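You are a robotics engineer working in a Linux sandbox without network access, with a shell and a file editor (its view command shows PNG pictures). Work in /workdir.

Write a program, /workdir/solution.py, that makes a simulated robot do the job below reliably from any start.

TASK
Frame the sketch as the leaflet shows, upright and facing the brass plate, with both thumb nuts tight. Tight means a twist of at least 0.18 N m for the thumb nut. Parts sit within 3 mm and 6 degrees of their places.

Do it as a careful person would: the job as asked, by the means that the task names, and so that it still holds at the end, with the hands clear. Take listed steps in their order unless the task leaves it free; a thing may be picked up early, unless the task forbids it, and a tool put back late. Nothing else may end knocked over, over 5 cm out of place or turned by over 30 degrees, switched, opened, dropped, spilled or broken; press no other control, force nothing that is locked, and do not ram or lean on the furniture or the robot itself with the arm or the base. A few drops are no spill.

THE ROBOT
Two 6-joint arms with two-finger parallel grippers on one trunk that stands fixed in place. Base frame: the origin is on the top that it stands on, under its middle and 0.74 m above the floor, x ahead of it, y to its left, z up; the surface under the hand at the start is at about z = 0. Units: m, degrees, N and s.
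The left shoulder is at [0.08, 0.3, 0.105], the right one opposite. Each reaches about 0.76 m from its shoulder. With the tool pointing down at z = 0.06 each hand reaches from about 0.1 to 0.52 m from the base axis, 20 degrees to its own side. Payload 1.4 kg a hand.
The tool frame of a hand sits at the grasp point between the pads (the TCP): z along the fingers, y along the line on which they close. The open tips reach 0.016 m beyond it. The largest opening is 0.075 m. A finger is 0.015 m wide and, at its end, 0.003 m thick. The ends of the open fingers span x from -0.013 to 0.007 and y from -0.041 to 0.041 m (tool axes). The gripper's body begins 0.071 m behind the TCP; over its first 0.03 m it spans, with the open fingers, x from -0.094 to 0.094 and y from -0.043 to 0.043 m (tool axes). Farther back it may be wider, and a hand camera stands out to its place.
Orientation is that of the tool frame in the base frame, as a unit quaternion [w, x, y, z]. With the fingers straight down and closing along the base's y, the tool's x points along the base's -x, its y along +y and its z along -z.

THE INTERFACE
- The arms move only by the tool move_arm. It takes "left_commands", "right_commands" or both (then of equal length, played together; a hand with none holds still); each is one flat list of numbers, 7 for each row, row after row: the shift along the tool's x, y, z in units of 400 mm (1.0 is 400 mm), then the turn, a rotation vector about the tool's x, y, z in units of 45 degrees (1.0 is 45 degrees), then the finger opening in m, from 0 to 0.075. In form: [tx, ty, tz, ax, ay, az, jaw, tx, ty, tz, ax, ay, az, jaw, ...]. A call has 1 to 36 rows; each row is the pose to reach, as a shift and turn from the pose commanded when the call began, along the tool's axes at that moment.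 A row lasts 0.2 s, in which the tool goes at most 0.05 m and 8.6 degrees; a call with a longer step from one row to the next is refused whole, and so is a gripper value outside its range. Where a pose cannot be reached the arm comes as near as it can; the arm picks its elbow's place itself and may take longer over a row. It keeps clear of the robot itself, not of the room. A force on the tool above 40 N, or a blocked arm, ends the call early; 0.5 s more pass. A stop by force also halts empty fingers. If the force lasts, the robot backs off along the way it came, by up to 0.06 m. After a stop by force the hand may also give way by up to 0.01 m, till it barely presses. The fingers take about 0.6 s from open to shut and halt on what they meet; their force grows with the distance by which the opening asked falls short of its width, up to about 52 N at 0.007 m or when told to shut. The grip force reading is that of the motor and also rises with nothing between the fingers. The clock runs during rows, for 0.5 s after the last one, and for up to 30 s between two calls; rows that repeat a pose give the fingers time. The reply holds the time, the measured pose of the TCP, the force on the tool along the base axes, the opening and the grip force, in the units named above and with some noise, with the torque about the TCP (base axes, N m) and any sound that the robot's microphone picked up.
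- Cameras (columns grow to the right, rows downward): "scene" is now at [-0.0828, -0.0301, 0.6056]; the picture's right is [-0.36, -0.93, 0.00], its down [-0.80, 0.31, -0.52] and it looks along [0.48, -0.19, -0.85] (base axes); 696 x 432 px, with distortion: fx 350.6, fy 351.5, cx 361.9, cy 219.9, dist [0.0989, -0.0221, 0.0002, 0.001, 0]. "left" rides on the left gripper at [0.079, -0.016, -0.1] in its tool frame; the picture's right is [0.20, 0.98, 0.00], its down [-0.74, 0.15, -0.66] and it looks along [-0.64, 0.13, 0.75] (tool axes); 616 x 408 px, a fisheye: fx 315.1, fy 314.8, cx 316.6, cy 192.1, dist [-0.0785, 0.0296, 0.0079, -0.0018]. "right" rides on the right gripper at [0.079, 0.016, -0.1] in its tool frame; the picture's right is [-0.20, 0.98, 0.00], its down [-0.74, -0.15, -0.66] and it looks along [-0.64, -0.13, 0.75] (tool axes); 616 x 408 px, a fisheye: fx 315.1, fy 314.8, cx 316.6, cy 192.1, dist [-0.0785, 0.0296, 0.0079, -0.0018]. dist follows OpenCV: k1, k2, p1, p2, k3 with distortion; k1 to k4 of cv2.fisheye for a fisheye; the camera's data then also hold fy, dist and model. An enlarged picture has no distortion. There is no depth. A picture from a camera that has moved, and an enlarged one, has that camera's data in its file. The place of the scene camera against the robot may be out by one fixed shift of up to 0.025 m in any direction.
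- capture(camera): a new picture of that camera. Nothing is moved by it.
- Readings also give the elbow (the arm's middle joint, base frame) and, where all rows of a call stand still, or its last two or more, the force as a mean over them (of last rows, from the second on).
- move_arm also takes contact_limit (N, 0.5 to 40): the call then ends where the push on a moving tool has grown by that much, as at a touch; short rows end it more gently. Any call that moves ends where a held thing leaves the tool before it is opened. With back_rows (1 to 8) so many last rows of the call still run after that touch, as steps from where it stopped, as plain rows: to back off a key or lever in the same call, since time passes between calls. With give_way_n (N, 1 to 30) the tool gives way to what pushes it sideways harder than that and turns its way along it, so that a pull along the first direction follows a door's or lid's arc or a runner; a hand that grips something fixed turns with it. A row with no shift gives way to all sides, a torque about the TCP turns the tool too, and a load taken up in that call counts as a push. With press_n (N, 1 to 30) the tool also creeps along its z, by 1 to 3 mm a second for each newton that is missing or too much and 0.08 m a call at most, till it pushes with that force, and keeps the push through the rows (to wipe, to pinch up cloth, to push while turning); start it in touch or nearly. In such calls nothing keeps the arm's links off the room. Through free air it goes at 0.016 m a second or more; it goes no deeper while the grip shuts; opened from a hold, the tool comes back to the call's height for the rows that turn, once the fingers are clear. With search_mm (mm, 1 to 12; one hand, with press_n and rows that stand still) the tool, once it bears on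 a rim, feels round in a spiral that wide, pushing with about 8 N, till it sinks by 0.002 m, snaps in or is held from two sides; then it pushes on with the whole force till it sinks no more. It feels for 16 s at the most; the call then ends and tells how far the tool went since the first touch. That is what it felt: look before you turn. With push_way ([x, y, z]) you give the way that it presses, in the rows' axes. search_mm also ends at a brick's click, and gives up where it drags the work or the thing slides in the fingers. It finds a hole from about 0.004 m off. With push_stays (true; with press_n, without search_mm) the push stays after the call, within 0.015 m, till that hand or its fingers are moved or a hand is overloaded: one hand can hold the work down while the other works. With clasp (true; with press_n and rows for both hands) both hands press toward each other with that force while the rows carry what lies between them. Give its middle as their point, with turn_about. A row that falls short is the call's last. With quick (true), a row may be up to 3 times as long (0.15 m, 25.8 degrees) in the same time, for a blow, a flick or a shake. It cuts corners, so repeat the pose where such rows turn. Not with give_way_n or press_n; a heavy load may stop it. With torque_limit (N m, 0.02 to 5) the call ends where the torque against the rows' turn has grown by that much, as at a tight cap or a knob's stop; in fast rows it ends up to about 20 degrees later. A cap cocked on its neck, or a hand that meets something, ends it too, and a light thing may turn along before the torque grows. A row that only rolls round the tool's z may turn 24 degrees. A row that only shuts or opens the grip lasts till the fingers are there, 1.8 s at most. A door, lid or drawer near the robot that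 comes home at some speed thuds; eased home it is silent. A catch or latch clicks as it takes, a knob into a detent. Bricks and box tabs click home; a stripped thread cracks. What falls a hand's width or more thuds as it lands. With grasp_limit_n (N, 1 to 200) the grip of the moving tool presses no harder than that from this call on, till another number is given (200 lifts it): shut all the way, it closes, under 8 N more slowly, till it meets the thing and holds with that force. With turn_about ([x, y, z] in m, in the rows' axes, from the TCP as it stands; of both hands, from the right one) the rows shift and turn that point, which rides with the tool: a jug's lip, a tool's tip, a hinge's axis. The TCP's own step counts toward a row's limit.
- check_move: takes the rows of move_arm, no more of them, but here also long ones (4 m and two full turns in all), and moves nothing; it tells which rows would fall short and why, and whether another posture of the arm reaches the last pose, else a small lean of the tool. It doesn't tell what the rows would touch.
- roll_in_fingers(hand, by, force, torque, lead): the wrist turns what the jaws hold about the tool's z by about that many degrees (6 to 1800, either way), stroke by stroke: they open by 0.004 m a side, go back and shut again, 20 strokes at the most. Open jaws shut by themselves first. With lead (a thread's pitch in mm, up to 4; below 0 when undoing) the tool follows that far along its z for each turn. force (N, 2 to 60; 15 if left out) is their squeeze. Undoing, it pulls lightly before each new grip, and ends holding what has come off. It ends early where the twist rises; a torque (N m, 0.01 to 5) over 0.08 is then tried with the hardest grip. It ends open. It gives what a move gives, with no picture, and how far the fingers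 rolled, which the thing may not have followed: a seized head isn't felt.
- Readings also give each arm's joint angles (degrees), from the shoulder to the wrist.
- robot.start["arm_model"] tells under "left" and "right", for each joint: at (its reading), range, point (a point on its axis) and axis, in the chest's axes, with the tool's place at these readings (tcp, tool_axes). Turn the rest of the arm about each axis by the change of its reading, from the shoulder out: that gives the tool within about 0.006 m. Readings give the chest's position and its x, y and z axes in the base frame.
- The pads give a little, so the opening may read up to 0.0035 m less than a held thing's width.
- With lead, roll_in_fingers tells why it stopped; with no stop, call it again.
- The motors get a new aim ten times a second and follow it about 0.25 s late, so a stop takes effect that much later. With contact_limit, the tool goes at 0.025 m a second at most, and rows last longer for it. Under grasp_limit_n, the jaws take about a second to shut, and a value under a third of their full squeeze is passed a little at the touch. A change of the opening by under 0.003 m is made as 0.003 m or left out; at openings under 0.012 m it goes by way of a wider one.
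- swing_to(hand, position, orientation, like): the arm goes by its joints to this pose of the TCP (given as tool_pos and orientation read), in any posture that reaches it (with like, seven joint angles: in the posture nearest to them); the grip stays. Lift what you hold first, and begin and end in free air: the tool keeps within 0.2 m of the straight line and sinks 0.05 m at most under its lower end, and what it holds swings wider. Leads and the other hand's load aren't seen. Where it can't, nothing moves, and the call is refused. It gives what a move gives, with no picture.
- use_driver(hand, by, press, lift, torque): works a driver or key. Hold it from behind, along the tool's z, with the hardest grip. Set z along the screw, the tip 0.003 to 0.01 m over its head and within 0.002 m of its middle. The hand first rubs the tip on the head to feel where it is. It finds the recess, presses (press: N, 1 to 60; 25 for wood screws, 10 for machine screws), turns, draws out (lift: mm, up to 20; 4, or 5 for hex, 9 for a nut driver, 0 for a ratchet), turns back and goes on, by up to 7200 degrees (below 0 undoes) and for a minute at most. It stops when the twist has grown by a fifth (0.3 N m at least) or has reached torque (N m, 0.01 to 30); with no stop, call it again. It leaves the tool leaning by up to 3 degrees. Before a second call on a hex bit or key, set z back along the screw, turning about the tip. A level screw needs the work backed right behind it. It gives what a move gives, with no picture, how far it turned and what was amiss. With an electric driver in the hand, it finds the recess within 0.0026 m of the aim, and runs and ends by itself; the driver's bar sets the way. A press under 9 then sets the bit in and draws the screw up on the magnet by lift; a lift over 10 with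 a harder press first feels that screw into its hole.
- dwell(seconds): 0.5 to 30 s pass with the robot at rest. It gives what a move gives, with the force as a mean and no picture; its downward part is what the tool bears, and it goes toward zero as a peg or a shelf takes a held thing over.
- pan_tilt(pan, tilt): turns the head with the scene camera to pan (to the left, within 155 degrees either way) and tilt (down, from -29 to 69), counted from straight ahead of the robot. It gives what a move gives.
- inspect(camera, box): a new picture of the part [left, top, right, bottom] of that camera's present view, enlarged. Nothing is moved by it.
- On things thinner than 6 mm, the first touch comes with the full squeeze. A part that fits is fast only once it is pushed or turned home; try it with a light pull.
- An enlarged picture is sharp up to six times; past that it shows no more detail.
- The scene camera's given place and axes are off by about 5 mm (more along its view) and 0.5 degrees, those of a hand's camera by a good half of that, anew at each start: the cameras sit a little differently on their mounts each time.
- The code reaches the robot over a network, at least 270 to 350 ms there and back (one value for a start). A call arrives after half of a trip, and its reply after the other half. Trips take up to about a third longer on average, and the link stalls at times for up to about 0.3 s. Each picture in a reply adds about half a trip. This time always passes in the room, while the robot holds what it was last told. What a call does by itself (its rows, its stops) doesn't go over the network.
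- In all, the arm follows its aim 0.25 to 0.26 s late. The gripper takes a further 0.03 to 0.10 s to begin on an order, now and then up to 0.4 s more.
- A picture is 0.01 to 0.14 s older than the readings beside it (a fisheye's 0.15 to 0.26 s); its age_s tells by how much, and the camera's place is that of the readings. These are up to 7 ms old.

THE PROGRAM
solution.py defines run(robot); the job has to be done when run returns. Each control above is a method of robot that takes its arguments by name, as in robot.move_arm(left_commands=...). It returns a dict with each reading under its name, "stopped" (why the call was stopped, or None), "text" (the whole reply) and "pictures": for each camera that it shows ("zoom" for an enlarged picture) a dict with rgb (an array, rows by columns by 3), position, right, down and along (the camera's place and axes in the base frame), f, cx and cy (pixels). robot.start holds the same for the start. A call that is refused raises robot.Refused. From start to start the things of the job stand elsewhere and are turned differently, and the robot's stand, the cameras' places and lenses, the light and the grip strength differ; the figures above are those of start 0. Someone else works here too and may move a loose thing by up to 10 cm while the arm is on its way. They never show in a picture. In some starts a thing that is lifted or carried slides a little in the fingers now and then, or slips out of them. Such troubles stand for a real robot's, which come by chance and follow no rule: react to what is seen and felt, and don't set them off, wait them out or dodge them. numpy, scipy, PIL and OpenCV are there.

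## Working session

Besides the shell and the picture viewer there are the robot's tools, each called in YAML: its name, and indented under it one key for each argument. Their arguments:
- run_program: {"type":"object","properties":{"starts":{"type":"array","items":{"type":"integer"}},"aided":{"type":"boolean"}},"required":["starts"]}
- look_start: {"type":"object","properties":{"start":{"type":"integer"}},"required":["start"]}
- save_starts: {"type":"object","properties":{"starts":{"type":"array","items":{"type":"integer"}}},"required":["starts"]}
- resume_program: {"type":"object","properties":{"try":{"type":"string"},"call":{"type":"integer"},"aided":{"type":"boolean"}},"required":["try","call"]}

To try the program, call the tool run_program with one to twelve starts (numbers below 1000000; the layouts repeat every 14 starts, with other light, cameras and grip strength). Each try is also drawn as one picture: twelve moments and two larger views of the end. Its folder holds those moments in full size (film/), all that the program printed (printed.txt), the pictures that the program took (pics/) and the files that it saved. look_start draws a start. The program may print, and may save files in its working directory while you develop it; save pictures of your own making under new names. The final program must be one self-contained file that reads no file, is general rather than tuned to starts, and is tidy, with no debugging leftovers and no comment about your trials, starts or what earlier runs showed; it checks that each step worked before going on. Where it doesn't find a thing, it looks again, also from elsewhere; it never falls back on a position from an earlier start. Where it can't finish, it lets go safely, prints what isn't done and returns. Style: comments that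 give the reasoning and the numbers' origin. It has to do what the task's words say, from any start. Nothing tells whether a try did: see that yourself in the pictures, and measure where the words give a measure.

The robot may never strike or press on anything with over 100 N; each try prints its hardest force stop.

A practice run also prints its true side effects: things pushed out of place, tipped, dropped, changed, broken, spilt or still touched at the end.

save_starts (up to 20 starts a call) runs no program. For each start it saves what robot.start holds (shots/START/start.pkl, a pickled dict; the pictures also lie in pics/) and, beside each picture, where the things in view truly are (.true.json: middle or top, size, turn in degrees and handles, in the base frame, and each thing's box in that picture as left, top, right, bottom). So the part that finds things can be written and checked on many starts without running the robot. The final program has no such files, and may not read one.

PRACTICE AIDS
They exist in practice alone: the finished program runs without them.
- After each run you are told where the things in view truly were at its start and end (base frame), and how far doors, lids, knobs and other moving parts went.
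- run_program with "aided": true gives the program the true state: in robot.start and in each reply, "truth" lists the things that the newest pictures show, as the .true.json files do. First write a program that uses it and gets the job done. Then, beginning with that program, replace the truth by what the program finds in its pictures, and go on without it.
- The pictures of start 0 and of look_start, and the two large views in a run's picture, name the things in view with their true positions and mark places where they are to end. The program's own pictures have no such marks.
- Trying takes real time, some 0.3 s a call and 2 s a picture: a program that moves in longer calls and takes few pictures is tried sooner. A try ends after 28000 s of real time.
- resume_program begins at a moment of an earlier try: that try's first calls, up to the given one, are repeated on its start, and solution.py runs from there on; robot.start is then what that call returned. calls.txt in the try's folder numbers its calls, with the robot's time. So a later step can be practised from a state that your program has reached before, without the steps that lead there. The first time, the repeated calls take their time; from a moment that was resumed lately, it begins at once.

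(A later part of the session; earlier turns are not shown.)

run_program:
  starts: [101,105,106,107,108,109,110,111,112,113,114,115]
  aided: true

```text
start 101: the program ran to its end; ended at 1977 s after 725 calls; force stops 0; side effects: none; picture: runs/048_start101/film.png
truly, at the start (base frame, m): frame base middle [0.219, -0.157, 0.073], turned -75.0 degrees; frame side middle [0.429, -0.372, 0.051], turned 50.0 degrees; frame side middle [0.234, -0.317, 0.051], turned 170.0 degrees; ball and cone sketch middle [0.427, -0.152, 0.053], turned -67.0 degrees; window mount middle [0.39, -0.168, 0.053], turned -67.0 degrees; acrylic pane middle [0.354, -0.183, 0.053], turned -67.0 degrees; top rail middle [0.264, 0.085, 0.007], turned -29.0 degrees; thumb nut middle [0.289, -0.428, 0.009], turned -125.0 degrees; thumb nut middle [0.333, -0.363, 0.009], turned -154.0 degrees; manikin chest middle [0.351, 0.31, 0.05], turned -90.0 degrees; manikin forearm middle [0.281, 0.277, 0.052], turned -90.0 degrees; manikin forearm middle [0.281, 0.347, 0.052], turned -90.0 degrees; manikin thigh middle [0.351, 0.425, 0.05], turned -90.0 degrees; peg board middle [0.283, 0.35, 0.021], turned -90.0 degrees; manikin shin middle [0.288, 0.425, 0.05], turned -90.0 degrees; sheet rack middle [0.388, -0.169, 0.012], turned -67.0 degrees
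truly, at the end (base frame, m): frame base middle [0.147, -0.035, 0.073], turned -120.0 degrees; frame side middle [0.185, 0.032, 0.067], turned 60.0 degrees; frame side middle [0.109, -0.1, 0.067], turned -120.0 degrees; ball and cone sketch middle [0.157, -0.04, 0.068], turned -120.0 degrees; window mount middle [0.148, -0.034, 0.068], turned -120.0 degrees; acrylic pane middle [0.137, -0.029, 0.068], turned -120.0 degrees; top rail middle [0.146, -0.035, 0.125], turned 60.0 degrees; thumb nut middle [0.186, 0.034, 0.141], turned -59.0 degrees; thumb nut middle [0.108, -0.103, 0.141], turned -110.0 degrees; manikin chest middle [0.351, 0.31, 0.05], turned -90.0 degrees; manikin forearm middle [0.281, 0.277, 0.052], turned -90.0 degrees; manikin forearm middle [0.281, 0.347, 0.052], turned -90.0 degrees; manikin thigh middle [0.351, 0.425, 0.05], turned -90.0 degrees; peg board middle [0.283, 0.35, 0.021], turned -90.0 degrees; manikin shin middle [0.288, 0.425, 0.05], turned -90.0 degrees; manikin upper arm middle [0.213, 0.313, 0.033], turned -90.0 degrees

start 105: the program ran to its end; ended at 2004 s after 881 calls; force stops 0; side effects: none; picture: runs/048_start105/film.png
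truly, at the start (base frame, m): frame base middle [0.128, -0.119, 0.073], turned 2.0 degrees; frame side middle [0.241, -0.263, 0.051], turned 152.0 degrees; frame side middle [0.42, -0.328, 0.051], turned 4.0 degrees; ball and cone sketch middle [0.434, -0.106, 0.053], turned -108.0 degrees; window mount middle [0.396, -0.093, 0.053], turned -108.0 degrees; acrylic pane middle [0.358, -0.081, 0.053], turned -108.0 degrees; top rail middle [0.342, 0.107, 0.007], turned -41.0 degrees; thumb nut middle [0.27, -0.136, 0.009], turned -8.0 degrees; manikin chest middle [0.351, 0.31, 0.05], turned -90.0 degrees; manikin forearm middle [0.281, 0.277, 0.052], turned -90.0 degrees; manikin forearm middle [0.281, 0.347, 0.052], turned -90.0 degrees; manikin thigh middle [0.351, 0.425, 0.05], turned -90.0 degrees; peg board middle [0.283, 0.35, 0.021], turned -90.0 degrees; manikin shin middle [0.288, 0.425, 0.05], turned -90.0 degrees; manikin upper arm middle [0.213, 0.313, 0.033], turned -90.0 degrees; sheet rack middle [0.394, -0.093, 0.012], turned -108.0 degrees
truly, at the end (base frame, m): frame base middle [0.158, -0.029, 0.073], turned -85.0 degrees; frame side middle [0.164, -0.104, 0.067], turned -86.0 degrees; frame side middle [0.152, 0.047, 0.067], turned 96.0 degrees; ball and cone sketch middle [0.169, -0.028, 0.068], turned -85.0 degrees; window mount middle [0.159, -0.028, 0.068], turned -85.0 degrees; acrylic pane middle [0.147, -0.03, 0.068], turned -85.0 degrees; top rail middle [0.157, -0.029, 0.125], turned -85.0 degrees; thumb nut middle [0.151, 0.05, 0.141], turned 16.0 degrees; thumb nut middle [0.165, -0.108, 0.141], turned 54.0 degrees; manikin chest middle [0.351, 0.31, 0.05], turned -90.0 degrees; manikin forearm middle [0.281, 0.277, 0.052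], turned -90.0 degrees; manikin forearm middle [0.281, 0.347, 0.052], turned -90.0 degrees; manikin thigh middle [0.351, 0.425, 0.05], turned -90.0 degrees; peg board middle [0.283, 0.35, 0.021], turned -90.0 degrees; manikin shin middle [0.288, 0.425, 0.05], turned -90.0 degrees; manikin upper arm middle [0.213, 0.313, 0.033], turned -90.0 degrees

start 106: the program ran to its end; ended at 1586 s after 714 calls; force stops 0; side effects: none; picture: runs/048_start106/film.png
truly, at the start (base frame, m): frame base middle [0.174, -0.122, 0.073], turned -144.0 degrees; frame side middle [0.363, -0.299, 0.051], turned 34.0 degrees; frame side middle [0.424, -0.243, 0.051], turned 13.0 degrees; ball and cone sketch middle [0.411, -0.089, 0.053], turned -87.0 degrees; window mount middle [0.371, -0.091, 0.053], turned -87.0 degrees; acrylic pane middle [0.331, -0.094, 0.053], turned -87.0 degrees; top rail middle [0.264, 0.147, 0.007], turned -9.0 degrees; thumb nut middle [0.235, -0.301, 0.009], turned -58.0 degrees; thumb nut middle [0.292, -0.272, 0.009], turned 122.0 degrees; manikin chest middle [0.351, 0.41, 0.05], turned -90.0 degrees; manikin forearm middle [0.281, 0.377, 0.052], turned -90.0 degrees; manikin forearm middle [0.281, 0.447, 0.052], turned -90.0 degrees; framing leaflet middle [0.575, -0.176, 0.133], turned -87.0 degrees; peg board middle [0.283, 0.45, 0.021], turned -90.0 degrees; sheet rack middle [0.369, -0.092, 0.012], turned -87.0 degrees; manikin upper arm middle [0.213, 0.413, 0.033], turned -90.0 degrees
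truly, at the end (base frame, m): frame base middle [0.173, -0.048, 0.073], turned -138.0 degrees; frame side middle [0.116, -0.099, 0.067], turned -138.0 degrees; frame side middle [0.229, 0.003, 0.067], turned 42.0 degrees; ball and cone sketch middle [0.18, -0.055, 0.068], turned -138.0 degrees; window mount middle [0.173, -0.047, 0.068], turned -138.0 degrees; acrylic pane middle [0.165, -0.04, 0.068], turned -138.0 degrees; top rail middle [0.172, -0.047, 0.125], turned 42.0 degrees; thumb nut middle [0.114, -0.101, 0.141], turned -127.0 degrees; thumb nut middle [0.231, 0.005, 0.141], turned 130.0 degrees; manikin chest middle [0.351, 0.41, 0.05], turned -90.0 degrees; manikin forearm middle [0.281, 0.377, 0.052], turned -90.0 degrees; manikin forearm middle [0.281, 0.447, 0.052], turned -90.0 degrees; peg board middle [0.283, 0.45, 0.021], turned -90.0 degrees; manikin upper arm middle [0.213, 0.413, 0.033], turned -90.0 degrees; manikin thigh middle [0.351, 0.525, 0.05], turned -90.0 degrees; manikin shin middle [0.288, 0.525, 0.05], turned -90.0 degrees

start 107: the program ran to its end; ended at 2096 s after 562 calls; force stops 0; side effects: none; picture: runs/048_start107/film.png
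truly, at the start (base frame, m): frame base middle [0.098, -0.477, 0.073], turned -154.0 degrees; frame side middle [0.227, -0.316, 0.051], turned -16.0 degrees; frame side middle [0.405, -0.376, 0.051], turned 152.0 degrees; ball and cone sketch middle [0.431, -0.246, 0.053], turned -84.0 degrees; window mount middle [0.391, -0.25, 0.053], turned -84.0 degrees; acrylic pane middle [0.352, -0.254, 0.053], turned -84.0 degrees; top rail middle [0.263, -0.06, 0.007], turned 52.0 degrees; thumb nut middle [0.285, -0.249, 0.009], turned 156.0 degrees; thumb nut middle [0.284, -0.392, 0.009], turned 85.0 degrees; manikin thigh middle [0.351, 0.325, 0.05], turned -90.0 degrees; manikin chest middle [0.351, 0.21, 0.05], turned -90.0 degrees; sheet rack middle [0.389, -0.25, 0.012], turned -84.0 degrees; manikin shin middle [0.288, 0.325, 0.05], turned -90.0 degrees; manikin forearm middle [0.281, 0.247, 0.052], turned -90.0 degrees; peg board middle [0.283, 0.25, 0.021], turned -90.0 degrees; manikin forearm middle [0.281, 0.177, 0.052], turned -90.0 degrees
truly, at the end (base frame, m): frame base middle [0.186, -0.068, 0.081], turned -17.0 degrees; frame side middle [0.259, -0.09, 0.069], turned -17.0 degrees; frame side middle [0.114, -0.046, 0.083], turned 163.0 degrees; ball and cone sketch middle [0.431, -0.246, 0.053], turned -84.0 degrees; window mount middle [0.391, -0.25, 0.053], turned -84.0 degrees; acrylic pane middle [0.352, -0.254, 0.053], turned -84.0 degrees; top rail middle [0.136, -0.039, 0.007], turned 73.0 degrees; thumb nut middle [0.285, -0.249, 0.009], turned 156.0 degrees; thumb nut middle [0.284, -0.392, 0.009], turned 85.0 degrees; manikin thigh middle [0.351, 0.325, 0.05], turned -90.0 degrees; manikin chest middle [0.351, 0.21, 0.05], turned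 -90.0 degrees; manikin shin middle [0.288, 0.325, 0.05], turned -90.0 degrees; manikin forearm middle [0.281, 0.247, 0.052], turned -90.0 degrees; peg board middle [0.283, 0.25, 0.021], turned -90.0 degrees; manikin forearm middle [0.281, 0.177, 0.052], turned -90.0 degrees; manikin upper arm middle [0.213, 0.213, 0.033], turned -90.0 degrees

start 108: the program did not end by itself; ended at 34 s after 19 calls; force stops 0; side effects: none; picture: runs/048_start108/film.png
truly, at the start (base frame, m): frame base middle [0.159, -0.002, 0.073], turned -68.0 degrees; frame side middle [0.129, -0.394, 0.051], turned 55.0 degrees; frame side middle [0.179, -0.459, 0.051], turned -10.0 degrees; ball and cone sketch middle [0.403, -0.247, 0.053], turned -85.0 degrees; window mount middle [0.368, -0.25, 0.053], turned -85.0 degrees; acrylic pane middle [0.328, -0.253, 0.053], turned -85.0 degrees; top rail middle [0.292, -0.04, 0.007], turned -98.0 degrees; thumb nut middle [0.255, -0.284, 0.009], turned 93.0 degrees; thumb nut middle [0.278, -0.416, 0.009], turned 83.0 degrees; manikin chest middle [0.351, 0.26, 0.05], turned -90.0 degrees; manikin thigh middle [0.351, 0.375, 0.05], turned -90.0 degrees; sheet rack middle [0.366, -0.25, 0.012], turned -85.0 degrees; manikin forearm middle [0.281, 0.297, 0.052], turned -90.0 degrees; manikin forearm middle [0.281, 0.227, 0.052], turned -90.0 degrees; manikin shin middle [0.288, 0.375, 0.05], turned -90.0 degrees; peg board middle [0.283, 0.3, 0.021], turned -90.0 degrees
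truly, at the end (base frame, m): frame base middle [0.159, -0.002, 0.073], turned -68.0 degrees; frame side middle [0.129, -0.394, 0.051], turned 55.0 degrees; frame side middle [0.179, -0.459, 0.051], turned -10.0 degrees; ball and cone sketch middle [0.403, -0.247, 0.053], turned -85.0 degrees; window mount middle [0.368, -0.25, 0.053], turned -85.0 degrees; acrylic pane middle [0.328, -0.253, 0.053], turned -85.0 degrees; top rail middle [0.292, -0.04, 0.007], turned -98.0 degrees; thumb nut middle [0.255, -0.284, 0.009], turned 93.0 degrees; thumb nut middle [0.278, -0.416, 0.009], turned 83.0 degrees; manikin chest middle [0.351, 0.26, 0.05], turned -90.0 degrees; manikin thigh middle [0.351, 0.375, 0.05], turned -90.0 degrees; manikin forearm middle [0.281, 0.297, 0.052], turned -90.0 degrees; manikin forearm middle [0.281, 0.227, 0.052], turned -90.0 degrees; manikin shin middle [0.288, 0.375, 0.05], turned -90.0 degrees; peg board middle [0.283, 0.3, 0.021], turned -90.0 degrees; manikin upper arm middle [0.213, 0.263, 0.033], turned -90.0 degrees

start 109: the program ran to its end; ended at 2246 s after 878 calls; force stops 0; side effects: none; picture: runs/048_start109/film.png
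truly, at the start (base frame, m): frame base middle [0.384, -0.453, 0.073], turned -105.0 degrees; frame side middle [0.249, -0.407, 0.051], turned 87.0 degrees; frame side middle [0.171, -0.445, 0.051], turned 64.0 degrees; ball and cone sketch middle [0.415, -0.197, 0.053], turned -107.0 degrees; window mount middle [0.382, -0.186, 0.053], turned -107.0 degrees; acrylic pane middle [0.344, -0.175, 0.053], turned -107.0 degrees; top rail middle [0.131, -0.124, 0.007], turned 21.0 degrees; thumb nut middle [0.216, -0.243, 0.009], turned 114.0 degrees; thumb nut middle [0.27, -0.493, 0.009], turned 30.0 degrees; manikin thigh middle [0.351, 0.325, 0.05], turned -90.0 degrees; manikin chest middle [0.351, 0.21, 0.05], turned -90.0 degrees; manikin shin middle [0.288, 0.325, 0.05], turned -90.0 degrees; manikin forearm middle [0.281, 0.247, 0.052], turned -90.0 degrees; peg board middle [0.283, 0.25, 0.021], turned -90.0 degrees; manikin forearm middle [0.281, 0.177, 0.052], turned -90.0 degrees; manikin upper arm middle [0.213, 0.213, 0.033], turned -90.0 degrees
truly, at the end (base frame, m): frame base middle [0.248, -0.085, 0.073], turned -107.0 degrees; frame side middle [0.27, -0.013, 0.067], turned 73.0 degrees; frame side middle [0.227, -0.158, 0.067], turned -107.0 degrees; ball and cone sketch middle [0.258, -0.088, 0.068], turned -107.0 degrees; window mount middle [0.249, -0.085, 0.068], turned -107.0 degrees; acrylic pane middle [0.238, -0.082, 0.068], turned -107.0 degrees; top rail middle [0.248, -0.085, 0.125], turned 73.0 degrees; thumb nut middle [0.226, -0.161, 0.141], turned 174.0 degrees; thumb nut middle [0.271, -0.01, 0.141], turned 119.0 degrees; manikin thigh middle [0.351, 0.325, 0.05], turned -90.0 degrees; manikin chest middle [0.351, 0.21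, 0.05], turned -90.0 degrees; manikin shin middle [0.288, 0.325, 0.05], turned -90.0 degrees; manikin forearm middle [0.281, 0.247, 0.052], turned -90.0 degrees; peg board middle [0.283, 0.25, 0.021], turned -90.0 degrees; manikin forearm middle [0.281, 0.177, 0.052], turned -90.0 degrees; manikin upper arm middle [0.213, 0.213, 0.033], turned -90.0 degrees

start 110: the program ran to its end; ended at 1979 s after 703 calls; force stops 0; side effects: none; picture: runs/048_start110/film.png
truly, at the start (base frame, m): frame base middle [0.201, -0.204, 0.073], turned -89.0 degrees; frame side middle [0.221, -0.051, 0.051], turned 113.0 degrees; frame side middle [0.108, -0.141, 0.051], turned -176.0 degrees; ball and cone sketch middle [0.377, -0.148, 0.053], turned -93.0 degrees; window mount middle [0.337, -0.147, 0.053], turned -93.0 degrees; acrylic pane middle [0.297, -0.145, 0.053], turned -93.0 degrees; top rail middle [0.168, 0.085, 0.007], turned 21.0 degrees; thumb nut middle [0.356, -0.273, 0.009], turned -49.0 degrees; thumb nut middle [0.26, -0.418, 0.009], turned 142.0 degrees; manikin chest middle [0.301, 0.26, 0.05], turned -90.0 degrees; manikin thigh middle [0.301, 0.375, 0.05], turned -90.0 degrees; manikin forearm middle [0.231, 0.297, 0.052], turned -90.0 degrees; manikin shin middle [0.238, 0.375, 0.05], turned -90.0 degrees; manikin forearm middle [0.231, 0.227, 0.052], turned -90.0 degrees; sheet rack middle [0.335, -0.147, 0.012], turned -93.0 degrees; peg board middle [0.233, 0.3, 0.021], turned -90.0 degrees
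truly, at the end (base frame, m): frame base middle [0.206, -0.083, 0.073], turned -91.0 degrees; frame side middle [0.207, -0.007, 0.067], turned 89.0 degrees; frame side middle [0.204, -0.158, 0.067], turned -91.0 degrees; ball and cone sketch middle [0.217, -0.083, 0.068], turned -91.0 degrees; window mount middle [0.206, -0.083, 0.068], turned -91.0 degrees; acrylic pane middle [0.194, -0.082, 0.068], turned -91.0 degrees; top rail middle [0.206, -0.083, 0.125], turned 89.0 degrees; thumb nut middle [0.204, -0.161, 0.141], turned -2.0 degrees; thumb nut middle [0.207, -0.004, 0.141], turned -114.0 degrees; manikin chest middle [0.301, 0.26, 0.05], turned -90.0 degrees; manikin thigh middle [0.301, 0.375, 0.05], turned -90.0 degrees; manikin forearm middle [0.231, 0.297, 0.052], turned -90.0 degrees; manikin shin middle [0.238, 0.375, 0.05], turned -90.0 degrees; manikin forearm middle [0.231, 0.227, 0.052], turned -90.0 degrees; peg board middle [0.233, 0.3, 0.021], turned -90.0 degrees; manikin leaflet middle [0.519, 0.49, 0.133], turned -90.0 degrees

start 111: the program ran to its end; ended at 1582 s after 566 calls; force stops 0; side effects: none; picture: runs/048_start111/film.png
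truly, at the start (base frame, m): frame base middle [0.19, -0.1, 0.073], turned -99.0 degrees; frame side middle [0.329, -0.316, 0.051], turned -21.0 degrees; frame side middle [0.389, -0.367, 0.051], turned -34.0 degrees; ball and cone sketch middle [0.384, -0.115, 0.053], turned -73.0 degrees; window mount middle [0.346, -0.126, 0.053], turned -73.0 degrees; acrylic pane middle [0.308, -0.138, 0.053], turned -73.0 degrees; top rail middle [0.247, 0.132, 0.007], turned 163.0 degrees; thumb nut middle [0.1, -0.073, 0.009], turned 51.0 degrees; thumb nut middle [0.281, -0.276, 0.009], turned 174.0 degrees; manikin chest middle [0.301, 0.36, 0.05], turned -90.0 degrees; framing leaflet middle [0.552, -0.213, 0.133], turned -88.0 degrees; manikin forearm middle [0.231, 0.327, 0.052], turned -90.0 degrees; manikin forearm middle [0.231, 0.397, 0.052], turned -90.0 degrees; sheet rack middle [0.344, -0.127, 0.012], turned -73.0 degrees; manikin thigh middle [0.301, 0.475, 0.05], turned -90.0 degrees; peg board middle [0.233, 0.4, 0.021], turned -90.0 degrees
truly, at the end (base frame, m): frame base middle [0.155, -0.047, 0.073], turned -125.0 degrees; frame side middle [0.199, 0.016, 0.067], turned 56.0 degrees; frame side middle [0.112, -0.109, 0.067], turned -125.0 degrees; ball and cone sketch middle [0.165, -0.053, 0.068], turned -125.0 degrees; window mount middle [0.156, -0.046, 0.068], turned -125.0 degrees; acrylic pane middle [0.147, -0.04, 0.068], turned -125.0 degrees; top rail middle [0.156, -0.046, 0.125], turned -125.0 degrees; thumb nut middle [0.081, -0.061, 0.009], turned 49.0 degrees; thumb nut middle [0.2, 0.018, 0.141], turned -146.0 degrees; manikin chest middle [0.301, 0.36, 0.05], turned -90.0 degrees; manikin forearm middle [0.231, 0.327, 0.052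], turned -90.0 degrees; manikin forearm middle [0.231, 0.397, 0.052], turned -90.0 degrees; manikin thigh middle [0.301, 0.475, 0.05], turned -90.0 degrees; peg board middle [0.233, 0.4, 0.021], turned -90.0 degrees; manikin shin middle [0.238, 0.475, 0.05], turned -90.0 degrees; sheet rack middle [0.344, -0.127, 0.012], turned -73.0 degrees

start 112: the program ran to its end; ended at 2155 s after 839 calls; force stops 0; side effects: none; picture: runs/048_start112/film.png
truly, at the start (base frame, m): frame base middle [0.248, -0.14, 0.073], turned -89.0 degrees; frame side middle [0.163, -0.452, 0.051], turned -73.0 degrees; frame side middle [0.151, -0.144, 0.018], turned 126.0 degrees; ball and cone sketch middle [0.419, -0.072, 0.053], turned -84.0 degrees; window mount middle [0.379, -0.076, 0.053], turned -84.0 degrees; acrylic pane middle [0.34, -0.08, 0.053], turned -84.0 degrees; top rail middle [0.186, 0.103, 0.007], turned -9.0 degrees; thumb nut middle [0.113, -0.113, 0.009], turned -145.0 degrees; thumb nut middle [0.361, -0.305, 0.009], turned 15.0 degrees; manikin chest middle [0.351, 0.31, 0.05], turned -90.0 degrees; manikin forearm middle [0.281, 0.277, 0.052], turned -90.0 degrees; manikin forearm middle [0.281, 0.347, 0.052], turned -90.0 degrees; manikin thigh middle [0.351, 0.425, 0.05], turned -90.0 degrees; peg board middle [0.283, 0.35, 0.021], turned -90.0 degrees; manikin shin middle [0.288, 0.425, 0.05], turned -90.0 degrees; manikin upper arm middle [0.213, 0.313, 0.033], turned -90.0 degrees
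truly, at the end (base frame, m): frame base middle [0.208, -0.085, 0.073], turned -102.0 degrees; frame side middle [0.224, -0.011, 0.067], turned 79.0 degrees; frame side middle [0.192, -0.159, 0.067], turned -103.0 degrees; ball and cone sketch middle [0.219, -0.087, 0.068], turned -102.0 degrees; window mount middle [0.208, -0.085, 0.068], turned -102.0 degrees; acrylic pane middle [0.198, -0.082, 0.068], turned -102.0 degrees; top rail middle [0.208, -0.084, 0.125], turned 78.0 degrees; thumb nut middle [0.191, -0.162, 0.141], turned 170.0 degrees; thumb nut middle [0.224, -0.008, 0.141], turned 55.0 degrees; manikin chest middle [0.351, 0.31, 0.05], turned -90.0 degrees; manikin forearm middle [0.281, 0.277, 0.052], turned -90.0 degrees; manikin forearm middle [0.281, 0.347, 0.052], turned -90.0 degrees; manikin thigh middle [0.351, 0.425, 0.05], turned -90.0 degrees; peg board middle [0.283, 0.35, 0.021], turned -90.0 degrees; manikin shin middle [0.288, 0.425, 0.05], turned -90.0 degrees; manikin upper arm middle [0.213, 0.313, 0.033], turned -90.0 degrees

start 113: the program ran to its end; ended at 1776 s after 714 calls; force stops 0; side effects: none; picture: runs/048_start113/film.png
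truly, at the start (base frame, m): frame base middle [0.252, -0.126, 0.073], turned -91.0 degrees; frame side middle [0.225, -0.462, 0.051], turned -70.0 degrees; frame side middle [0.159, -0.19, 0.051], turned 119.0 degrees; ball and cone sketch middle [0.41, -0.13, 0.053], turned -90.0 degrees; window mount middle [0.37, -0.13, 0.053], turned -90.0 degrees; acrylic pane middle [0.33, -0.13, 0.053], turned -90.0 degrees; top rail middle [0.246, 0.094, 0.007], turned 103.0 degrees; thumb nut middle [0.428, -0.281, 0.009], turned -163.0 degrees; thumb nut middle [0.285, -0.401, 0.009], turned -113.0 degrees; manikin chest middle [0.351, 0.31, 0.05], turned -90.0 degrees; manikin forearm middle [0.281, 0.277, 0.052], turned -90.0 degrees; manikin forearm middle [0.281, 0.347, 0.052], turned -90.0 degrees; sheet rack middle [0.368, -0.13, 0.012], turned -90.0 degrees; manikin thigh middle [0.351, 0.425, 0.05], turned -90.0 degrees; peg board middle [0.283, 0.35, 0.021], turned -90.0 degrees; manikin shin middle [0.288, 0.425, 0.05], turned -90.0 degrees
truly, at the end (base frame, m): frame base middle [0.251, -0.125, 0.073], turned -92.0 degrees; frame side middle [0.253, -0.049, 0.067], turned 90.0 degrees; frame side middle [0.249, -0.201, 0.067], turned -93.0 degrees; ball and cone sketch middle [0.262, -0.125, 0.068], turned -92.0 degrees; window mount middle [0.252, -0.125, 0.068], turned -92.0 degrees; acrylic pane middle [0.24, -0.124, 0.068], turned -92.0 degrees; top rail middle [0.25, -0.125, 0.125], turned 88.0 degrees; thumb nut middle [0.249, -0.204, 0.141], turned -127.0 degrees; thumb nut middle [0.253, -0.046, 0.141], turned -44.0 degrees; manikin chest middle [0.351, 0.31, 0.05], turned -90.0 degrees; manikin forearm middle [0.281, 0.277, 0.052], turned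 -90.0 degrees; manikin forearm middle [0.281, 0.347, 0.052], turned -90.0 degrees; manikin thigh middle [0.351, 0.425, 0.05], turned -90.0 degrees; peg board middle [0.283, 0.35, 0.021], turned -90.0 degrees; manikin shin middle [0.288, 0.425, 0.05], turned -90.0 degrees; manikin upper arm middle [0.213, 0.313, 0.033], turned -90.0 degrees

start 114: the program ran to its end; ended at 2283 s after 787 calls; force stops 0; side effects: none; picture: runs/048_start114/film.png
truly, at the start (base frame, m): frame base middle [0.167, -0.143, 0.073], turned 97.0 degrees; frame side middle [0.201, -0.331, 0.051], turned 18.0 degrees; frame side middle [0.37, -0.305, 0.051], turned -101.0 degrees; ball and cone sketch middle [0.412, -0.08, 0.053], turned -99.0 degrees; window mount middle [0.372, -0.074, 0.053], turned -99.0 degrees; acrylic pane middle [0.333, -0.068, 0.053], turned -99.0 degrees; top rail middle [0.291, 0.148, 0.007], turned -23.0 degrees; thumb nut middle [0.332, -0.226, 0.009], turned 137.0 degrees; thumb nut middle [0.19, 0.019, 0.009], turned 31.0 degrees; manikin chest middle [0.351, 0.41, 0.05], turned -90.0 degrees; manikin forearm middle [0.281, 0.377, 0.052], turned -90.0 degrees; manikin forearm middle [0.281, 0.447, 0.052], turned -90.0 degrees; peg board middle [0.283, 0.45, 0.021], turned -90.0 degrees; manikin upper arm middle [0.213, 0.413, 0.033], turned -90.0 degrees; manikin thigh middle [0.351, 0.525, 0.05], turned -90.0 degrees; sheet rack middle [0.37, -0.074, 0.012], turned -99.0 degrees
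truly, at the end (base frame, m): frame base middle [0.175, -0.034, 0.073], turned -127.0 degrees; frame side middle [0.13, -0.095, 0.067], turned -128.0 degrees; frame side middle [0.221, 0.026, 0.067], turned 54.0 degrees; ball and cone sketch middle [0.184, -0.041, 0.068], turned -127.0 degrees; window mount middle [0.175, -0.035, 0.068], turned -127.0 degrees; acrylic pane middle [0.166, -0.027, 0.068], turned -127.0 degrees; top rail middle [0.174, -0.034, 0.125], turned 53.0 degrees; thumb nut middle [0.128, -0.097, 0.141], turned 127.0 degrees; thumb nut middle [0.222, 0.029, 0.141], turned -11.0 degrees; manikin shin middle [0.288, 0.525, 0.05], turned -90.0 degrees; manikin forearm middle [0.281, 0.447, 0.052], turned -90.0 degrees; manikin upper arm middle [0.213, 0.413, 0.033], turned -90.0 degrees; manikin forearm middle [0.281, 0.377, 0.052], turned -90.0 degrees; manikin thigh middle [0.351, 0.525, 0.05], turned -90.0 degrees; peg board middle [0.283, 0.45, 0.021], turned -90.0 degrees; manikin chest middle [0.351, 0.41, 0.05], turned -90.0 degrees

start 115: the program ran to its end; ended at 2136 s after 815 calls; force stops 0; side effects: none; picture: runs/048_start115/film.png
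truly, at the start (base frame, m): frame base middle [0.219, -0.157, 0.073], turned -75.0 degrees; frame side middle [0.429, -0.372, 0.051], turned 50.0 degrees; frame side middle [0.234, -0.317, 0.051], turned 170.0 degrees; ball and cone sketch middle [0.427, -0.152, 0.053], turned -67.0 degrees; window mount middle [0.39, -0.168, 0.053], turned -67.0 degrees; acrylic pane middle [0.354, -0.183, 0.053], turned -67.0 degrees; top rail middle [0.264, 0.085, 0.007], turned -29.0 degrees; thumb nut middle [0.289, -0.428, 0.009], turned -125.0 degrees; thumb nut middle [0.333, -0.363, 0.009], turned -154.0 degrees; manikin chest middle [0.351, 0.31, 0.05], turned -90.0 degrees; manikin forearm middle [0.281, 0.277, 0.052], turned -90.0 degrees; manikin forearm middle [0.281, 0.347, 0.052], turned -90.0 degrees; manikin thigh middle [0.351, 0.425, 0.05], turned -90.0 degrees; peg board middle [0.283, 0.35, 0.021], turned -90.0 degrees; manikin shin middle [0.288, 0.425, 0.05], turned -90.0 degrees; sheet rack middle [0.388, -0.169, 0.012], turned -67.0 degrees
truly, at the end (base frame, m): frame base middle [0.148, -0.02, 0.073], turned -119.0 degrees; frame side middle [0.185, 0.047, 0.067], turned 61.0 degrees; frame side middle [0.111, -0.086, 0.067], turned -119.0 degrees; ball and cone sketch middle [0.157, -0.026, 0.068], turned -119.0 degrees; window mount middle [0.147, -0.02, 0.068], turned -119.0 degrees; acrylic pane middle [0.138, -0.015, 0.068], turned -119.0 degrees; top rail middle [0.148, -0.019, 0.125], turned 61.0 degrees; thumb nut middle [0.186, 0.049, 0.141], turned -66.0 degrees; thumb nut middle [0.109, -0.089, 0.141], turned 178.0 degrees; manikin chest middle [0.351, 0.31, 0.05], turned -90.0 degrees; manikin forearm middle [0.281, 0.277, 0.052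], turned -90.0 degrees; manikin forearm middle [0.281, 0.347, 0.052], turned -90.0 degrees; manikin thigh middle [0.351, 0.425, 0.05], turned -90.0 degrees; peg board middle [0.283, 0.35, 0.021], turned -90.0 degrees; manikin shin middle [0.288, 0.425, 0.05], turned -90.0 degrees; manikin upper arm middle [0.213, 0.313, 0.033], turned -90.0 degrees
```

```bash
cd /workdir; dev/sm 048 150 10; cat runs/048_start108/printed.txt | tail -20; cat runs/048_start108/log.txt | cut -c1-170
```

```text
== 048_start101: 24 48 116 183 213 241 270 387 426 556 586  [721 1579s] UN
      1 [707 1572s] move_arm | None | right hand out of reach, approached as far as the arm can: row 7 (row 7: joint 4 at its end (1 is at the shoulder); shor
      1 [707 1572s] TROUBLE the arm fell short
      1 [709 1573s] move_arm | None | right hand out of reach, approached as far as the arm can: row 1 (row 1: joint 4 at its end (1 is at the shoulder); shor
      1 [709 1573s] TROUBLE the arm fell short
      1 [711 1574s] move_arm | None | right hand out of reach, approached as far as the arm can: row 1 (row 1: joint 4 at its end (1 is at the shoulder); shor
      1 [711 1574s] TROUBLE the arm fell short
      1 [713 1575s] move_arm | None | right hand out of reach, approached as far as the arm can: row 1 (row 1: joint 4 at its end (1 is at the shoulder); shor
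      1 [713 1575s] TROUBLE the arm fell short
      1 [715 1576s] move_arm | None | right hand out of reach, approached as far as the arm can: row 1 (row 1: joint 4 at its end (1 is at the shoulder); shor
      1 [715 1576s] TROUBLE the arm fell short
== 048_start105: 22 46 140 227 272 304 335 409 525 657 758  [880 1615s] DO
      1 [346 894s] move_arm | stopped in row 11 (right hand): the held thing left the tool; the commanded pose is now the measured one | right joints allow a 
      1 [346 894s] TROUBLE stopped in row 11 (right hand): the held thing left the tool; the commanded pose is now the measured one
      1 [880 1615s] DONE
== 048_start106: 21 44 80 130 160 193 229 267 339 470 583  [712 1339s] DO
      1 [504 1064s] TROUBLE the thumb nut isn't where it was
      1 [712 1339s] DONE
== 048_start107: 40 103 177 504  [560 1862s] UN
      1 [73 499s] move_arm | stopped in row 9 (right hand): the held thing left the tool; the commanded pose is now the measured one | right joints allow a tu
      1 [73 499s] TROUBLE stopped in row 9 (right hand): the held thing left the tool; the commanded pose is now the measured one
      1 [184 746s] move_arm | stopped in row 26 (right hand): the held thing left the tool; the commanded pose is now the measured one | right joints allow a 
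      1 [184 746s] TROUBLE stopped in row 26 (right hand): the held thing left the tool; the commanded pose is now the measured one
      1 [444 1686s] TROUBLE the side doesn't go in
      8 [509 1813s] TROUBLE the sketch can't be taken so that it fits
      1 [560 1862s] UNFINISHED too many setbacks
== 048_start108:  [17 50s]   con
== 048_start109: 24 123 249 316 380 412 445 480 571 696 754  [877 1751s] DO
      1 [877 1751s] DONE
== 048_start110: 22 59 130 208 244 294 323 373 425 550 579  [702 1579s] DO
      1 [702 1579s] DONE
== 048_start111: 21 43 93 143 173 209 242 280 350     log('STEP',name); j.attempt(*st); j.done=i+1; checkpoint(j,'s%d'%j.done)  
      1 [485 1209s] TROUBLE the base isn't where it was
      1 [565 1377s] CRASH Traceback (most recent call last):
== 048_start112: 23 60 146 215 252 282 328 443 490 636 699  [837 1707s] DO
      1 [656 1411s] TROUBLE the thumb nut isn't where it was
      1 [837 1707s] DONE
== 048_start113: 25 31 140 251 285 328 358 400 441 565 588  [713 1515s] DO
      1 [713 1515s] DONE
== 048_start114: 23 76 179 271 329 373 402 457 490 631 662  [786 1757s] DO
      1 [786 1757s] DONE
== 048_start115: 23 48 180 251 281 325 355 447 493 633 692  [814 1737s] DO
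      1 [82 496s] TROUBLE the side isn't where it was
      1 [643 1432s] TROUBLE the thumb nut isn't where it was
      1 [814 1737s] DONE
[5 10s]   confirm scene base True [152. -16.   0.] [  0.   0. 114.] rests 1 e1017/q0.91/s1/c0.96 e785/q0.80/s1/c0.88
[6 14s]   confirm scene top rail True [284. -52.   0.] [ 0.  0. 78.] rests 1 e572/q0.79/s1/c0.79
[7 17s]    see right base True n325 q0.82 s1 c0.96 [-8.8 -4.5  4.1] [-2.7  1.5 -0.9]
[7 17s]    see right top rail True n164 q0.93 s0 c1.00 [ 0.1 -0.1  0.1] [-0.1 -0.1  0. ]
[9 20s]    see right base True n242 q0.73 s4 c0.34 [-4.8 -1.8 -2.1] [-0.8 -0.4 -0.2]
[9 20s]    WIDER right top rail ['q0.60 n139', 'q0.62 n136']
[9 20s]    see right top rail True n136 q0.62 s1 c1.00 [ 1.1 -0.2  1.6] [ 0.2  0.1 -0.1]
[11 23s]    see right base True n271 q0.86 s1 c0.51 [-0.   0.5 -1.5] [ 0.  -0.3 -0.1]
[13 26s]    see right base True n147 q0.84 s1 c1.00 [0.  0.6 1.5] [ 0.1  0.2 -0.1]
[13 26s]    see right top rail True n82 q0.83 s1 c1.00 [ 0.5  0.2 -0.2] [-0.1  0.1  0.1]
[15 28s]    see scene base True n301 q0.90 s0 c0.93 [-0.  -0.1  0.1] [-0.  0.  0.]
[15 28s]    see scene top rail True n127 q0.88 s0 c1.00 [-0.  0. -0.] [ 0. -0. -0.]
[16 29s]    see right base True n174 q0.85 s0 c0.88 [-0.3 -0.1 -0.8] [-0.1 -0.1  0. ]
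[17 35s]   confirm scene rack True [ 360. -260.    0.] [ 0.  0. 90.] rests 1 e1126/q0.78/s2/c0.36
[17 39s]   confirm scene side False [ 128. -408.    0.] [ 0.  0. 90.] rests 1 
[17 44s]   confirm scene side False [ 128. -408.    0.] [ 0.  0. 90.] rests 1 
[17 45s]   confirm scene thumb nut False [ 272. -428.    0.] [ 0.  0. 45.] rests 3 
[17 47s]   confirm scene thumb nut False [ 272. -428.    0.] [ 0.  0. 45.] rests 3 
[17 50s]   confirm scene side False [ 128. -408.    0.] [ 0.  0. 90.] rests 1 
```

```bash
cd /workdir && head -75 runs/048_start107/log.txt | cut -c1-170
```

```text
[4 4s]   confirm scene base False [ 104. -464.    0.] [ 0.  0. 24.] rests 1 
[5 6s]   confirm scene top rail True [268. -44.   0.] [ 0.  0. 54.] rests 1 e863/q0.88/s1/c0.90
[6 8s]    see right top rail True n143 q0.96 s2 c1.00 [-16.9 -18.4  -6.8] [-1.7  2.4  1.1]
[8 11s]    see right top rail True n134 q0.90 s1 c1.00 [-4.9 -2.2 -4.4] [-0.9 -0.3  0.3]
[10 13s]    see right top rail True n142 q0.93 s2 c0.91 [ 2.5 -2.2  6.1] [ 0.1 -0.9 -0. ]
[12 16s]    see right top rail True n140 q0.96 s7 c1.00 [ 1.3 -2.6  4.1] [ 0.2 -0.2 -0.3]
[14 18s]    see scene top rail True n123 q0.83 s0 c1.00 [ 0.  -0.  -0.1] [ 0. -0.  0.]
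[14 21s]   confirm scene base False [  64. -300.    0.] [ 0.  0. 90.] rests 1 
[15 22s]    see right top rail True n87 q0.91 s4 c1.00 [-0.7 -2.3 -2.6] [-0.7  0.5 -0.2]
[15 25s]   confirm scene base False [ 104. -464.    0.] [ 0.  0. 30.] rests 1 
[16 30s]   confirm scene rack True [ 396. -236.    0.] [ 0.  0. 96.] rests 1 e1024/q0.77/s0/c0.39
[16 33s]   confirm scene side False [ 232. -300.    0.] [0. 0. 0.] rests 1 
[16 37s]   confirm scene side False [ 232. -300.    0.] [0. 0. 0.] rests 1 
[17 57s]   confirm scene thumb nut True [ 292. -236.    0.] [ 0.  0. 45.] rests 3 e115/q0.79/s0/c1.00 e85/q0.60/s1/c1.00 e84/q0.67/s0/c1.00 e70/q0.56/s0/c1.00
[17 58s]   confirm scene thumb nut False [ 292. -380.    0.] [ 0.  0. 45.] rests 3 
[17 61s]   confirm scene base False [ 104. -464.    0.] [ 0.  0. 30.] rests 1 
[18 63s]   confirm right base False [ 104. -464.    0.] [ 0.  0. 30.] rests 1 
[18 63s]   confirm scene base False [  60. -296.    0.] [ 0.  0. 90.] rests 1 
[18 63s]   confirm scene base False [-96.  40.   0.] [0. 0. 0.] rests 1 
[21 196s]   confirm right base False [-96.  40.   0.] [0. 0. 0.] rests 1 
[22 202s]   confirm scene base False [  -4. -240.    0.] [0. 0. 6.] rests 1 e-362/q0.19/s4/c0.29 e-396/q0.18/s4/c0.20
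[23 246s]   confirm scene side True [ 232. -300.    0.] [0. 0. 0.] rests 1 e1024/q0.93/s6/c1.00 e1009/q0.93/s2/c1.00 e418/q0.81/s5/c0.99 e415/q0.81/s1/c0.99
[24 281s]   confirm scene side True [ 416. -364.    0.] [ 0.  0. 45.] rests 1 e410/q0.93/s12/c1.00 e406/q0.92/s1/c1.00 e370/q0.88/s3/c1.00 e320/q0.58/s2/c1.00
[25 302s]   confirm scene thumb nut True [ 292. -376.    0.] [ 0.  0. 45.] rests 3 e80/q0.66/s1/c1.00 e78/q0.79/s0/c0.98 e77/q0.65/s3/c1.00 e64/q0.68/s1/c1.00
[28 311s]    see scene rack True n59 q0.86 s0 c0.29 [-0. -0.  0.] [ 0. -0. -0.]
[28 313s]   confirm scene base False [ 108. -472.    0.] [ 0.  0. 24.] rests 1 
[29 315s]    see right top rail True n95 q0.95 s0 c1.00 [ 1.  -1.6  0.1] [ 0.1 -0.2 -0.2]
[31 318s]    see right rack True n174 q0.82 s1 c0.74 [-0.2  0.3 -2.9] [-0.3  0.5 -0. ]
[31 319s]    see right top rail True n195 q0.72 s2 c1.00 [-0.6  1.   1.7] [0.1 0.  0.1]
[33 322s]    see right rack True n314 q0.81 s1 c0.72 [-0.7 -0.5 -0.3] [-0.2 -0.1  0. ]
[33 322s]    see right top rail True n139 q0.87 s1 c0.99 [ 0.4 -0.1 -0.5] [-0.1  0.  -0.1]
[35 326s]    see right rack True n327 q0.86 s1 c0.74 [-0.   0.4  0.4] [-0.  -0.1  0.1]
[35 326s]    see right top rail True n169 q0.96 s1 c1.00 [-0.1  0.2  0.7] [0.2 0.  0. ]
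[37 329s]    see scene rack True n181 q0.82 s0 c0.34 [ 0. -0. -0.] [-0.  0. -0.]
[37 330s]    see scene top rail True n123 q0.85 s0 c1.00 [-0.  0. -0.] [-0.  0. -0.]
[37 333s]   confirm scene base False [ 104. -464.    0.] [ 0.  0. 30.] rests 1 
[38 336s]    see right rack True n305 q0.88 s0 c0.63 [-0.3 -0.2 -0.5] [-0.  -0.   0.1]
[38 336s]    see right top rail True n107 q0.96 s1 c1.00 [ 0.1 -0.2 -0.5] [-0.1  0.  -0. ]
[38 339s]   confirm scene base False [ 104. -468.    0.] [ 0.  0. 30.] rests 1 
[38 342s]   confirm scene base False [ 104. -468.    0.] [ 0.  0. 30.] rests 1 
[40 350s]   confirm right base True [ 104. -468.    0.] [ 0.  0. 30.] rests 1 e1008/q0.91/s5/c0.75 e963/q0.92/s5/c0.90
[40 350s]    at base [ 107.  -465.5   10. ] yaw -153.7 up [-0. -0.  1.]
[40 350s]    at rack [ 396.2 -235.8   12. ] yaw -84.2 up [ 0. -0.  1.]
[40 350s]    at top rail [269.1 -46.4   7. ] yaw 52.6 up [ 0. -0.  1.]
[40 350s]    at side [ 234.3 -302.9   51. ] yaw -16.1 up [ 0. -0.  1.]
[40 350s]    at side [ 412.6 -362.3   51. ] yaw 152.2 up [-0.  0.  1.]
[40 350s]    at thumb nut [ 292.4 -235.9    9. ] yaw 45.2 up [-0.  0.  1.]
[40 350s]    at thumb nut [ 288.5 -376.4   13. ] yaw -39.2 up [-1.  0.  0.]
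[40 350s]    at sketch [ 438.5 -231.6   52.9] yaw -84.2 up [ 0.   -0.05  1.  ]
[40 350s]    at mount [ 398.7 -235.6   52.9] yaw -84.2 up [ 0.   -0.05  1.  ]
[40 350s]    at pane [ 358.9 -239.6   52.9] yaw -84.2 up [ 0.   -0.05  1.  ]
[40 350s]    cal [-0.14 -0.17  0.77 -2.5  -1.38  1.23] [ 0.    0.01  0.02  0.01 -0.01  0.  ] [ 0.04 10.72 -4.34 -0.17 -0.95  0.02] [-1.03 -1.95 -2.67 -0.25 -0.17 -0.06] [
[40 350s] CHECKPOINT survey
[40 350s] STEP base
[41 353s]    see scene base True n322 q0.87 s4 c0.79 [ 1.4 -1.6  1. ] [ 0.  -0.1  0.2]
[42 355s]    see scene top rail True n400 q0.92 s1 c1.00 [-0.1  0.1  0.2] [ 0. -0.  0.]
[42 382s] site 19.5 31.9 8.7 [252.7 -73.6   0. ] [  -0.   -0. -108.] 1
[46 425s] asked top rail 4 4 0.891195853107589
[49 432s]    see right top rail True n327 q0.95 s0 c1.00 [ 0.8  0.9 -0.2] [0.  0.  0.2]
[50 433s] down [ 0.7 -0.3  2.6] [ 0.   0.4 -0.2]
[51 435s]    see right top rail True n307 q0.91 s1 c0.97 [-0.7  0.1  1.1] [-0.  -0.2 -0. ]
[52 436s] width 0.035 59.0
[54 438s]    see right top rail True n237 q0.97 s1 c0.88 [-2.   0.4  0.4] [-0.  -0.3 -0.2]
[56 442s]    see right top rail True n242 q0.96 s0 c0.96 [ 0. -0. -0.] [ 0.  0. -0.]
[57 444s] on spot [0.4 0.1 0.5] [-0.1  0.1 -0.1]
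[60 447s]    see right top rail True n323 q0.96 s0 c1.00 [ 2.5 -0.1 -0. ] [ 0.  -0.1 -0.2]
[64 449s] asked base 4 4 0.7596763912420583
[67 484s]    see right base True n393 q0.88 s4 c0.62 [1.3 0.  0.3] [ 0.5 -0.4 -0.1]
[68 485s] down [ 1.  -0.2  2.8] [-0.   0.2  0.2]
[69 486s]    see right base True n393 q0.82 s1 c0.77 [-0.2 -0.5  0.1] [-0.   0.  -0.1]
[70 487s] width 0.0051 59.2
[72 490s]    see right base True n372 q0.81 s2 c0.73 [ 1.3  0.8 -1.1] [ 0.3 -0.7 -0.4]
[73 499s] move_arm | stopped in row 9 (right hand): the held thing left the tool; the commanded pose is now the measured one | right joints allow a turn about the tool's 
[73 499s] TROUBLE stopped in row 9 (right hand): the held thing left the tool; the commanded pose is now the measured one
[76 502s]    see scene rack True n227 q0.93 s0 c0.41 [ 0.   0.  -0.1] [-0.  0. -0.]
```

```bash
cd /workdir && free -m; cat runs/048_start108/calls.txt | tail -4; ls runs/048_start108; dmesg 2>/dev/null | tail -5; cat /sys/fs/cgroup/memory.max /sys/fs/cgroup/memory.events /sys/fs/cgroup/memory.peak 2>/dev/null; nproc
```

```text
               total        used        free      shared  buff/cache   available
Mem:            3984         392        2691          13        1153        3591
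Swap:              0           0           0
16 26.6 s capture
17 27.7 s inspect
18 33.8 s move_arm
19 34.1 s inspect
calls.txt
cases.pkl
film
film.png
log.txt
ov
pics
printed.txt
solution.py
2
```

```bash
cd /workdir && sed -n 76,400p runs/048_start107/log.txt | grep -v "see .* True\|settled\|watched\|WIDER" | cut -c1-170 | head -60
```

```text
[79 507s]   confirm scene base True [  72. -448.    0.] [ 0.  0. 12.] rests 1 e667/q0.87/s1/c0.92 e565/q0.77/s1/c0.94
[79 513s] site 18.9 32.8 9.4 [285.5 -86.7   0. ] [  -0.   -0. -126.] 0
[79 516s] site 19.2 31.2 9.3 [252.9 -75.3   0. ] [  -0.   -0. -108.] 0
[85 541s] asked base 6 6 1.7691767229498354
[91 563s] down [1.6 1.1 2. ] [-0.2  0.4  0.2]
[93 567s] width 0.0051 59.4
[100 591s] on spot [-0.3  2.4  0.3] [ 0.1 -0.2 -0.1]
[103 595s] CHECKPOINT s1
[103 595s] STEP first side
[121 607s] asked side 14 14 1.3572062084441106
[121 607s] asked side 0 0 0.15418373394576368
[121 607s] asked side 0 0 0.15418373394576368
[121 615s] plan inf [ 0.  0. 82.] [  -0. -124.   -0.] (np.float64(2.2416297953933157), '[ 0.  0. 82.] [111.6 111.6 -27.8]', '[ 292.1 -487.5    0. ] [ 0.  0. 20.]')
[124 621s] down [1.  0.2 3.1] [-0.3  0.1  0.3]
[126 623s] width 0.0237 58.5
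[132 643s] on spot [-0.2  2.6  0.3] [0.5 0.  0.3]
[137 649s] asked side 2 2 0.16884820529261527
[137 649s] plan 1.0363561044507794 [ 0.  0. 82.] [  0. 152.   0.] None
[140 654s] down [0.5 0.1 1.8] [-0.1  0.  -0.1]
[142 656s] width 0.0352 58.9
[159 702s] before [0.02 0.39 2.95]
[160 704s] dipped [ 0.59 -0.69 -7.72] [ 0.6 -0.7 -7.7] [-0.   0.8  0. ]
[162 709s]   seen [ 0.7  -0.06 -8.55] [ 0.7 -0.1 -8.5] [0.2 1.  0.1]
[163 712s] lowered to 70.0 [ 0.5  0.1 -0.7] [-0.1  0.3  0.2]
[165 715s] lowered to 15.0 [ 0.3 -0.1 -0.1] [-0.1  0.1  0. ]
[167 719s] lowered to -2.0 [0.1 0.2 5.7] [-0.2 -0.2 -0.1]
[169 723s] pressed [ 0.4 -0.4  3.5] [-0.5 -0.2 -0.1]
[170 724s] lowered to 9.0 [ 0.4 -0.5  2.5] [-0.1 -0.2 -0.1]
[171 726s] lowered to -2.0 [-0.  -0.   2.6] [-0.1 -0.2  0. ]
[173 730s] pressed [ 0.5 -0.   0.6] [-0.2 -0.2 -0. ]
[177 735s] seated [True, True] [ 0.5 -0.  -0. ] [ 0.1  0.  -0. ]
[177 735s] CHECKPOINT s2
[177 735s] STEP second side
[181 741s]    see scene side False n339 q0.25 s6 c0.48 [-3.1  0.1 -2.5] [-0.3 -1.   0.3]
[182 742s]    see scene side False n296 q0.26 s8 c0.62 [-14.2  -5.2  -0.3] [ 0.3 -0.1  1.6]
[184 746s] move_arm | stopped in row 26 (right hand): the held thing left the tool; the commanded pose is now the measured one | right joints allow a turn about the tool'
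[184 746s] TROUBLE stopped in row 26 (right hand): the held thing left the tool; the commanded pose is now the measured one
[187 750s]    see scene base False n319 q0.12 s5 c0.20 [ 3.6 -1.8 -0.9] [-0.3  0.3  0.5]
[188 753s]    see scene base False n320 q0.14 s20 c0.43 [ -9.5 -17.6  -0.9] [  0.2   0.6 -11.8]
[190 756s]    see scene top rail False n399 q0.55 s0 c0.48 [-0.8  0.3  0.3] [-0.  -0.3 -0.2]
[195 767s]   confirm scene base True [152. -56.   0.] [  0.   0. 120.] rests 1 e313/q0.60/s2/c0.77 e132/q0.49/s2/c0.71
[203 784s]    see right base False n311 q0.69 s14 c0.67 [-4.3 -6.2  3.4] [-0.3 -0.5  0.2]
[207 794s]    see right rack False n299 q0.78 s11 c0.57 [ 8.6 -0.4 -1.6] [-0.1  0.5 -0.8]
[210 801s]    see right rack False n312 q0.70 s4 c0.36 [ 3.7 -1.6 -0.6] [ 0.7  0.6 -0.5]
[211 808s]   confirm scene side True [ 240. -280.    0.] [ 0.  0. 66.] rests 3 e883/q0.90/s0/c1.00 e283/q0.84/s0/c1.00 e204/q0.72/s2/c1.00 e203/q0.72/s2/c0.95
[215 811s] asked side 4 4 1.6606989485591659
[215 817s] plan inf [ 0.  0. 82.] [  -0. -124.   -0.] (np.float64(24.573822103901836), '[ 0.   6.  87.2] [ 98.2 -98.2  44.7]', '[ 291.8 -487.3    0. ] [  0.   0. 110.]')
[221 832s] down [0.2 0.8 0. ] [ 0.3 -0.1 -0.2]
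[223 836s] width 0.0237 59.4
[230 864s] on spot [ 0.9 -1.3 -1.1] [-0.3  0.   0.1]
[234 870s] asked side 1 1 0.08750768223021808
[234 875s] plan inf [ 0.  0. 82.] [  -0. -124.   -0.] (np.float64(1.3558431408273683), '[ 0.  0. 82.] [-174.7    0.    43.5]', '[ 291.6 -487.1    0. ] [  -0.   -0. -160.]
[237 884s] down [-0.6 -0.1  0.9] [-0.1  0.1  0.2]
[239 887s] width 0.0352 59.0
[244 904s] on spot [ 0.4 -1.2  0.1] [-0.1  0.2  0.2]
[248 910s] asked side 1 1 0.16745010219352616
[248 910s] plan 1.2307754041758543 [ 0.  0. 82.] [-111.6  111.6   27.8] None
[251 918s] down [0.3 0.1 0.5] [-0.1  0.1 -0.1]
[253 922s] width 0.0237 59.3
[292 1133s] before [-0.15  6.22  4.25]
```

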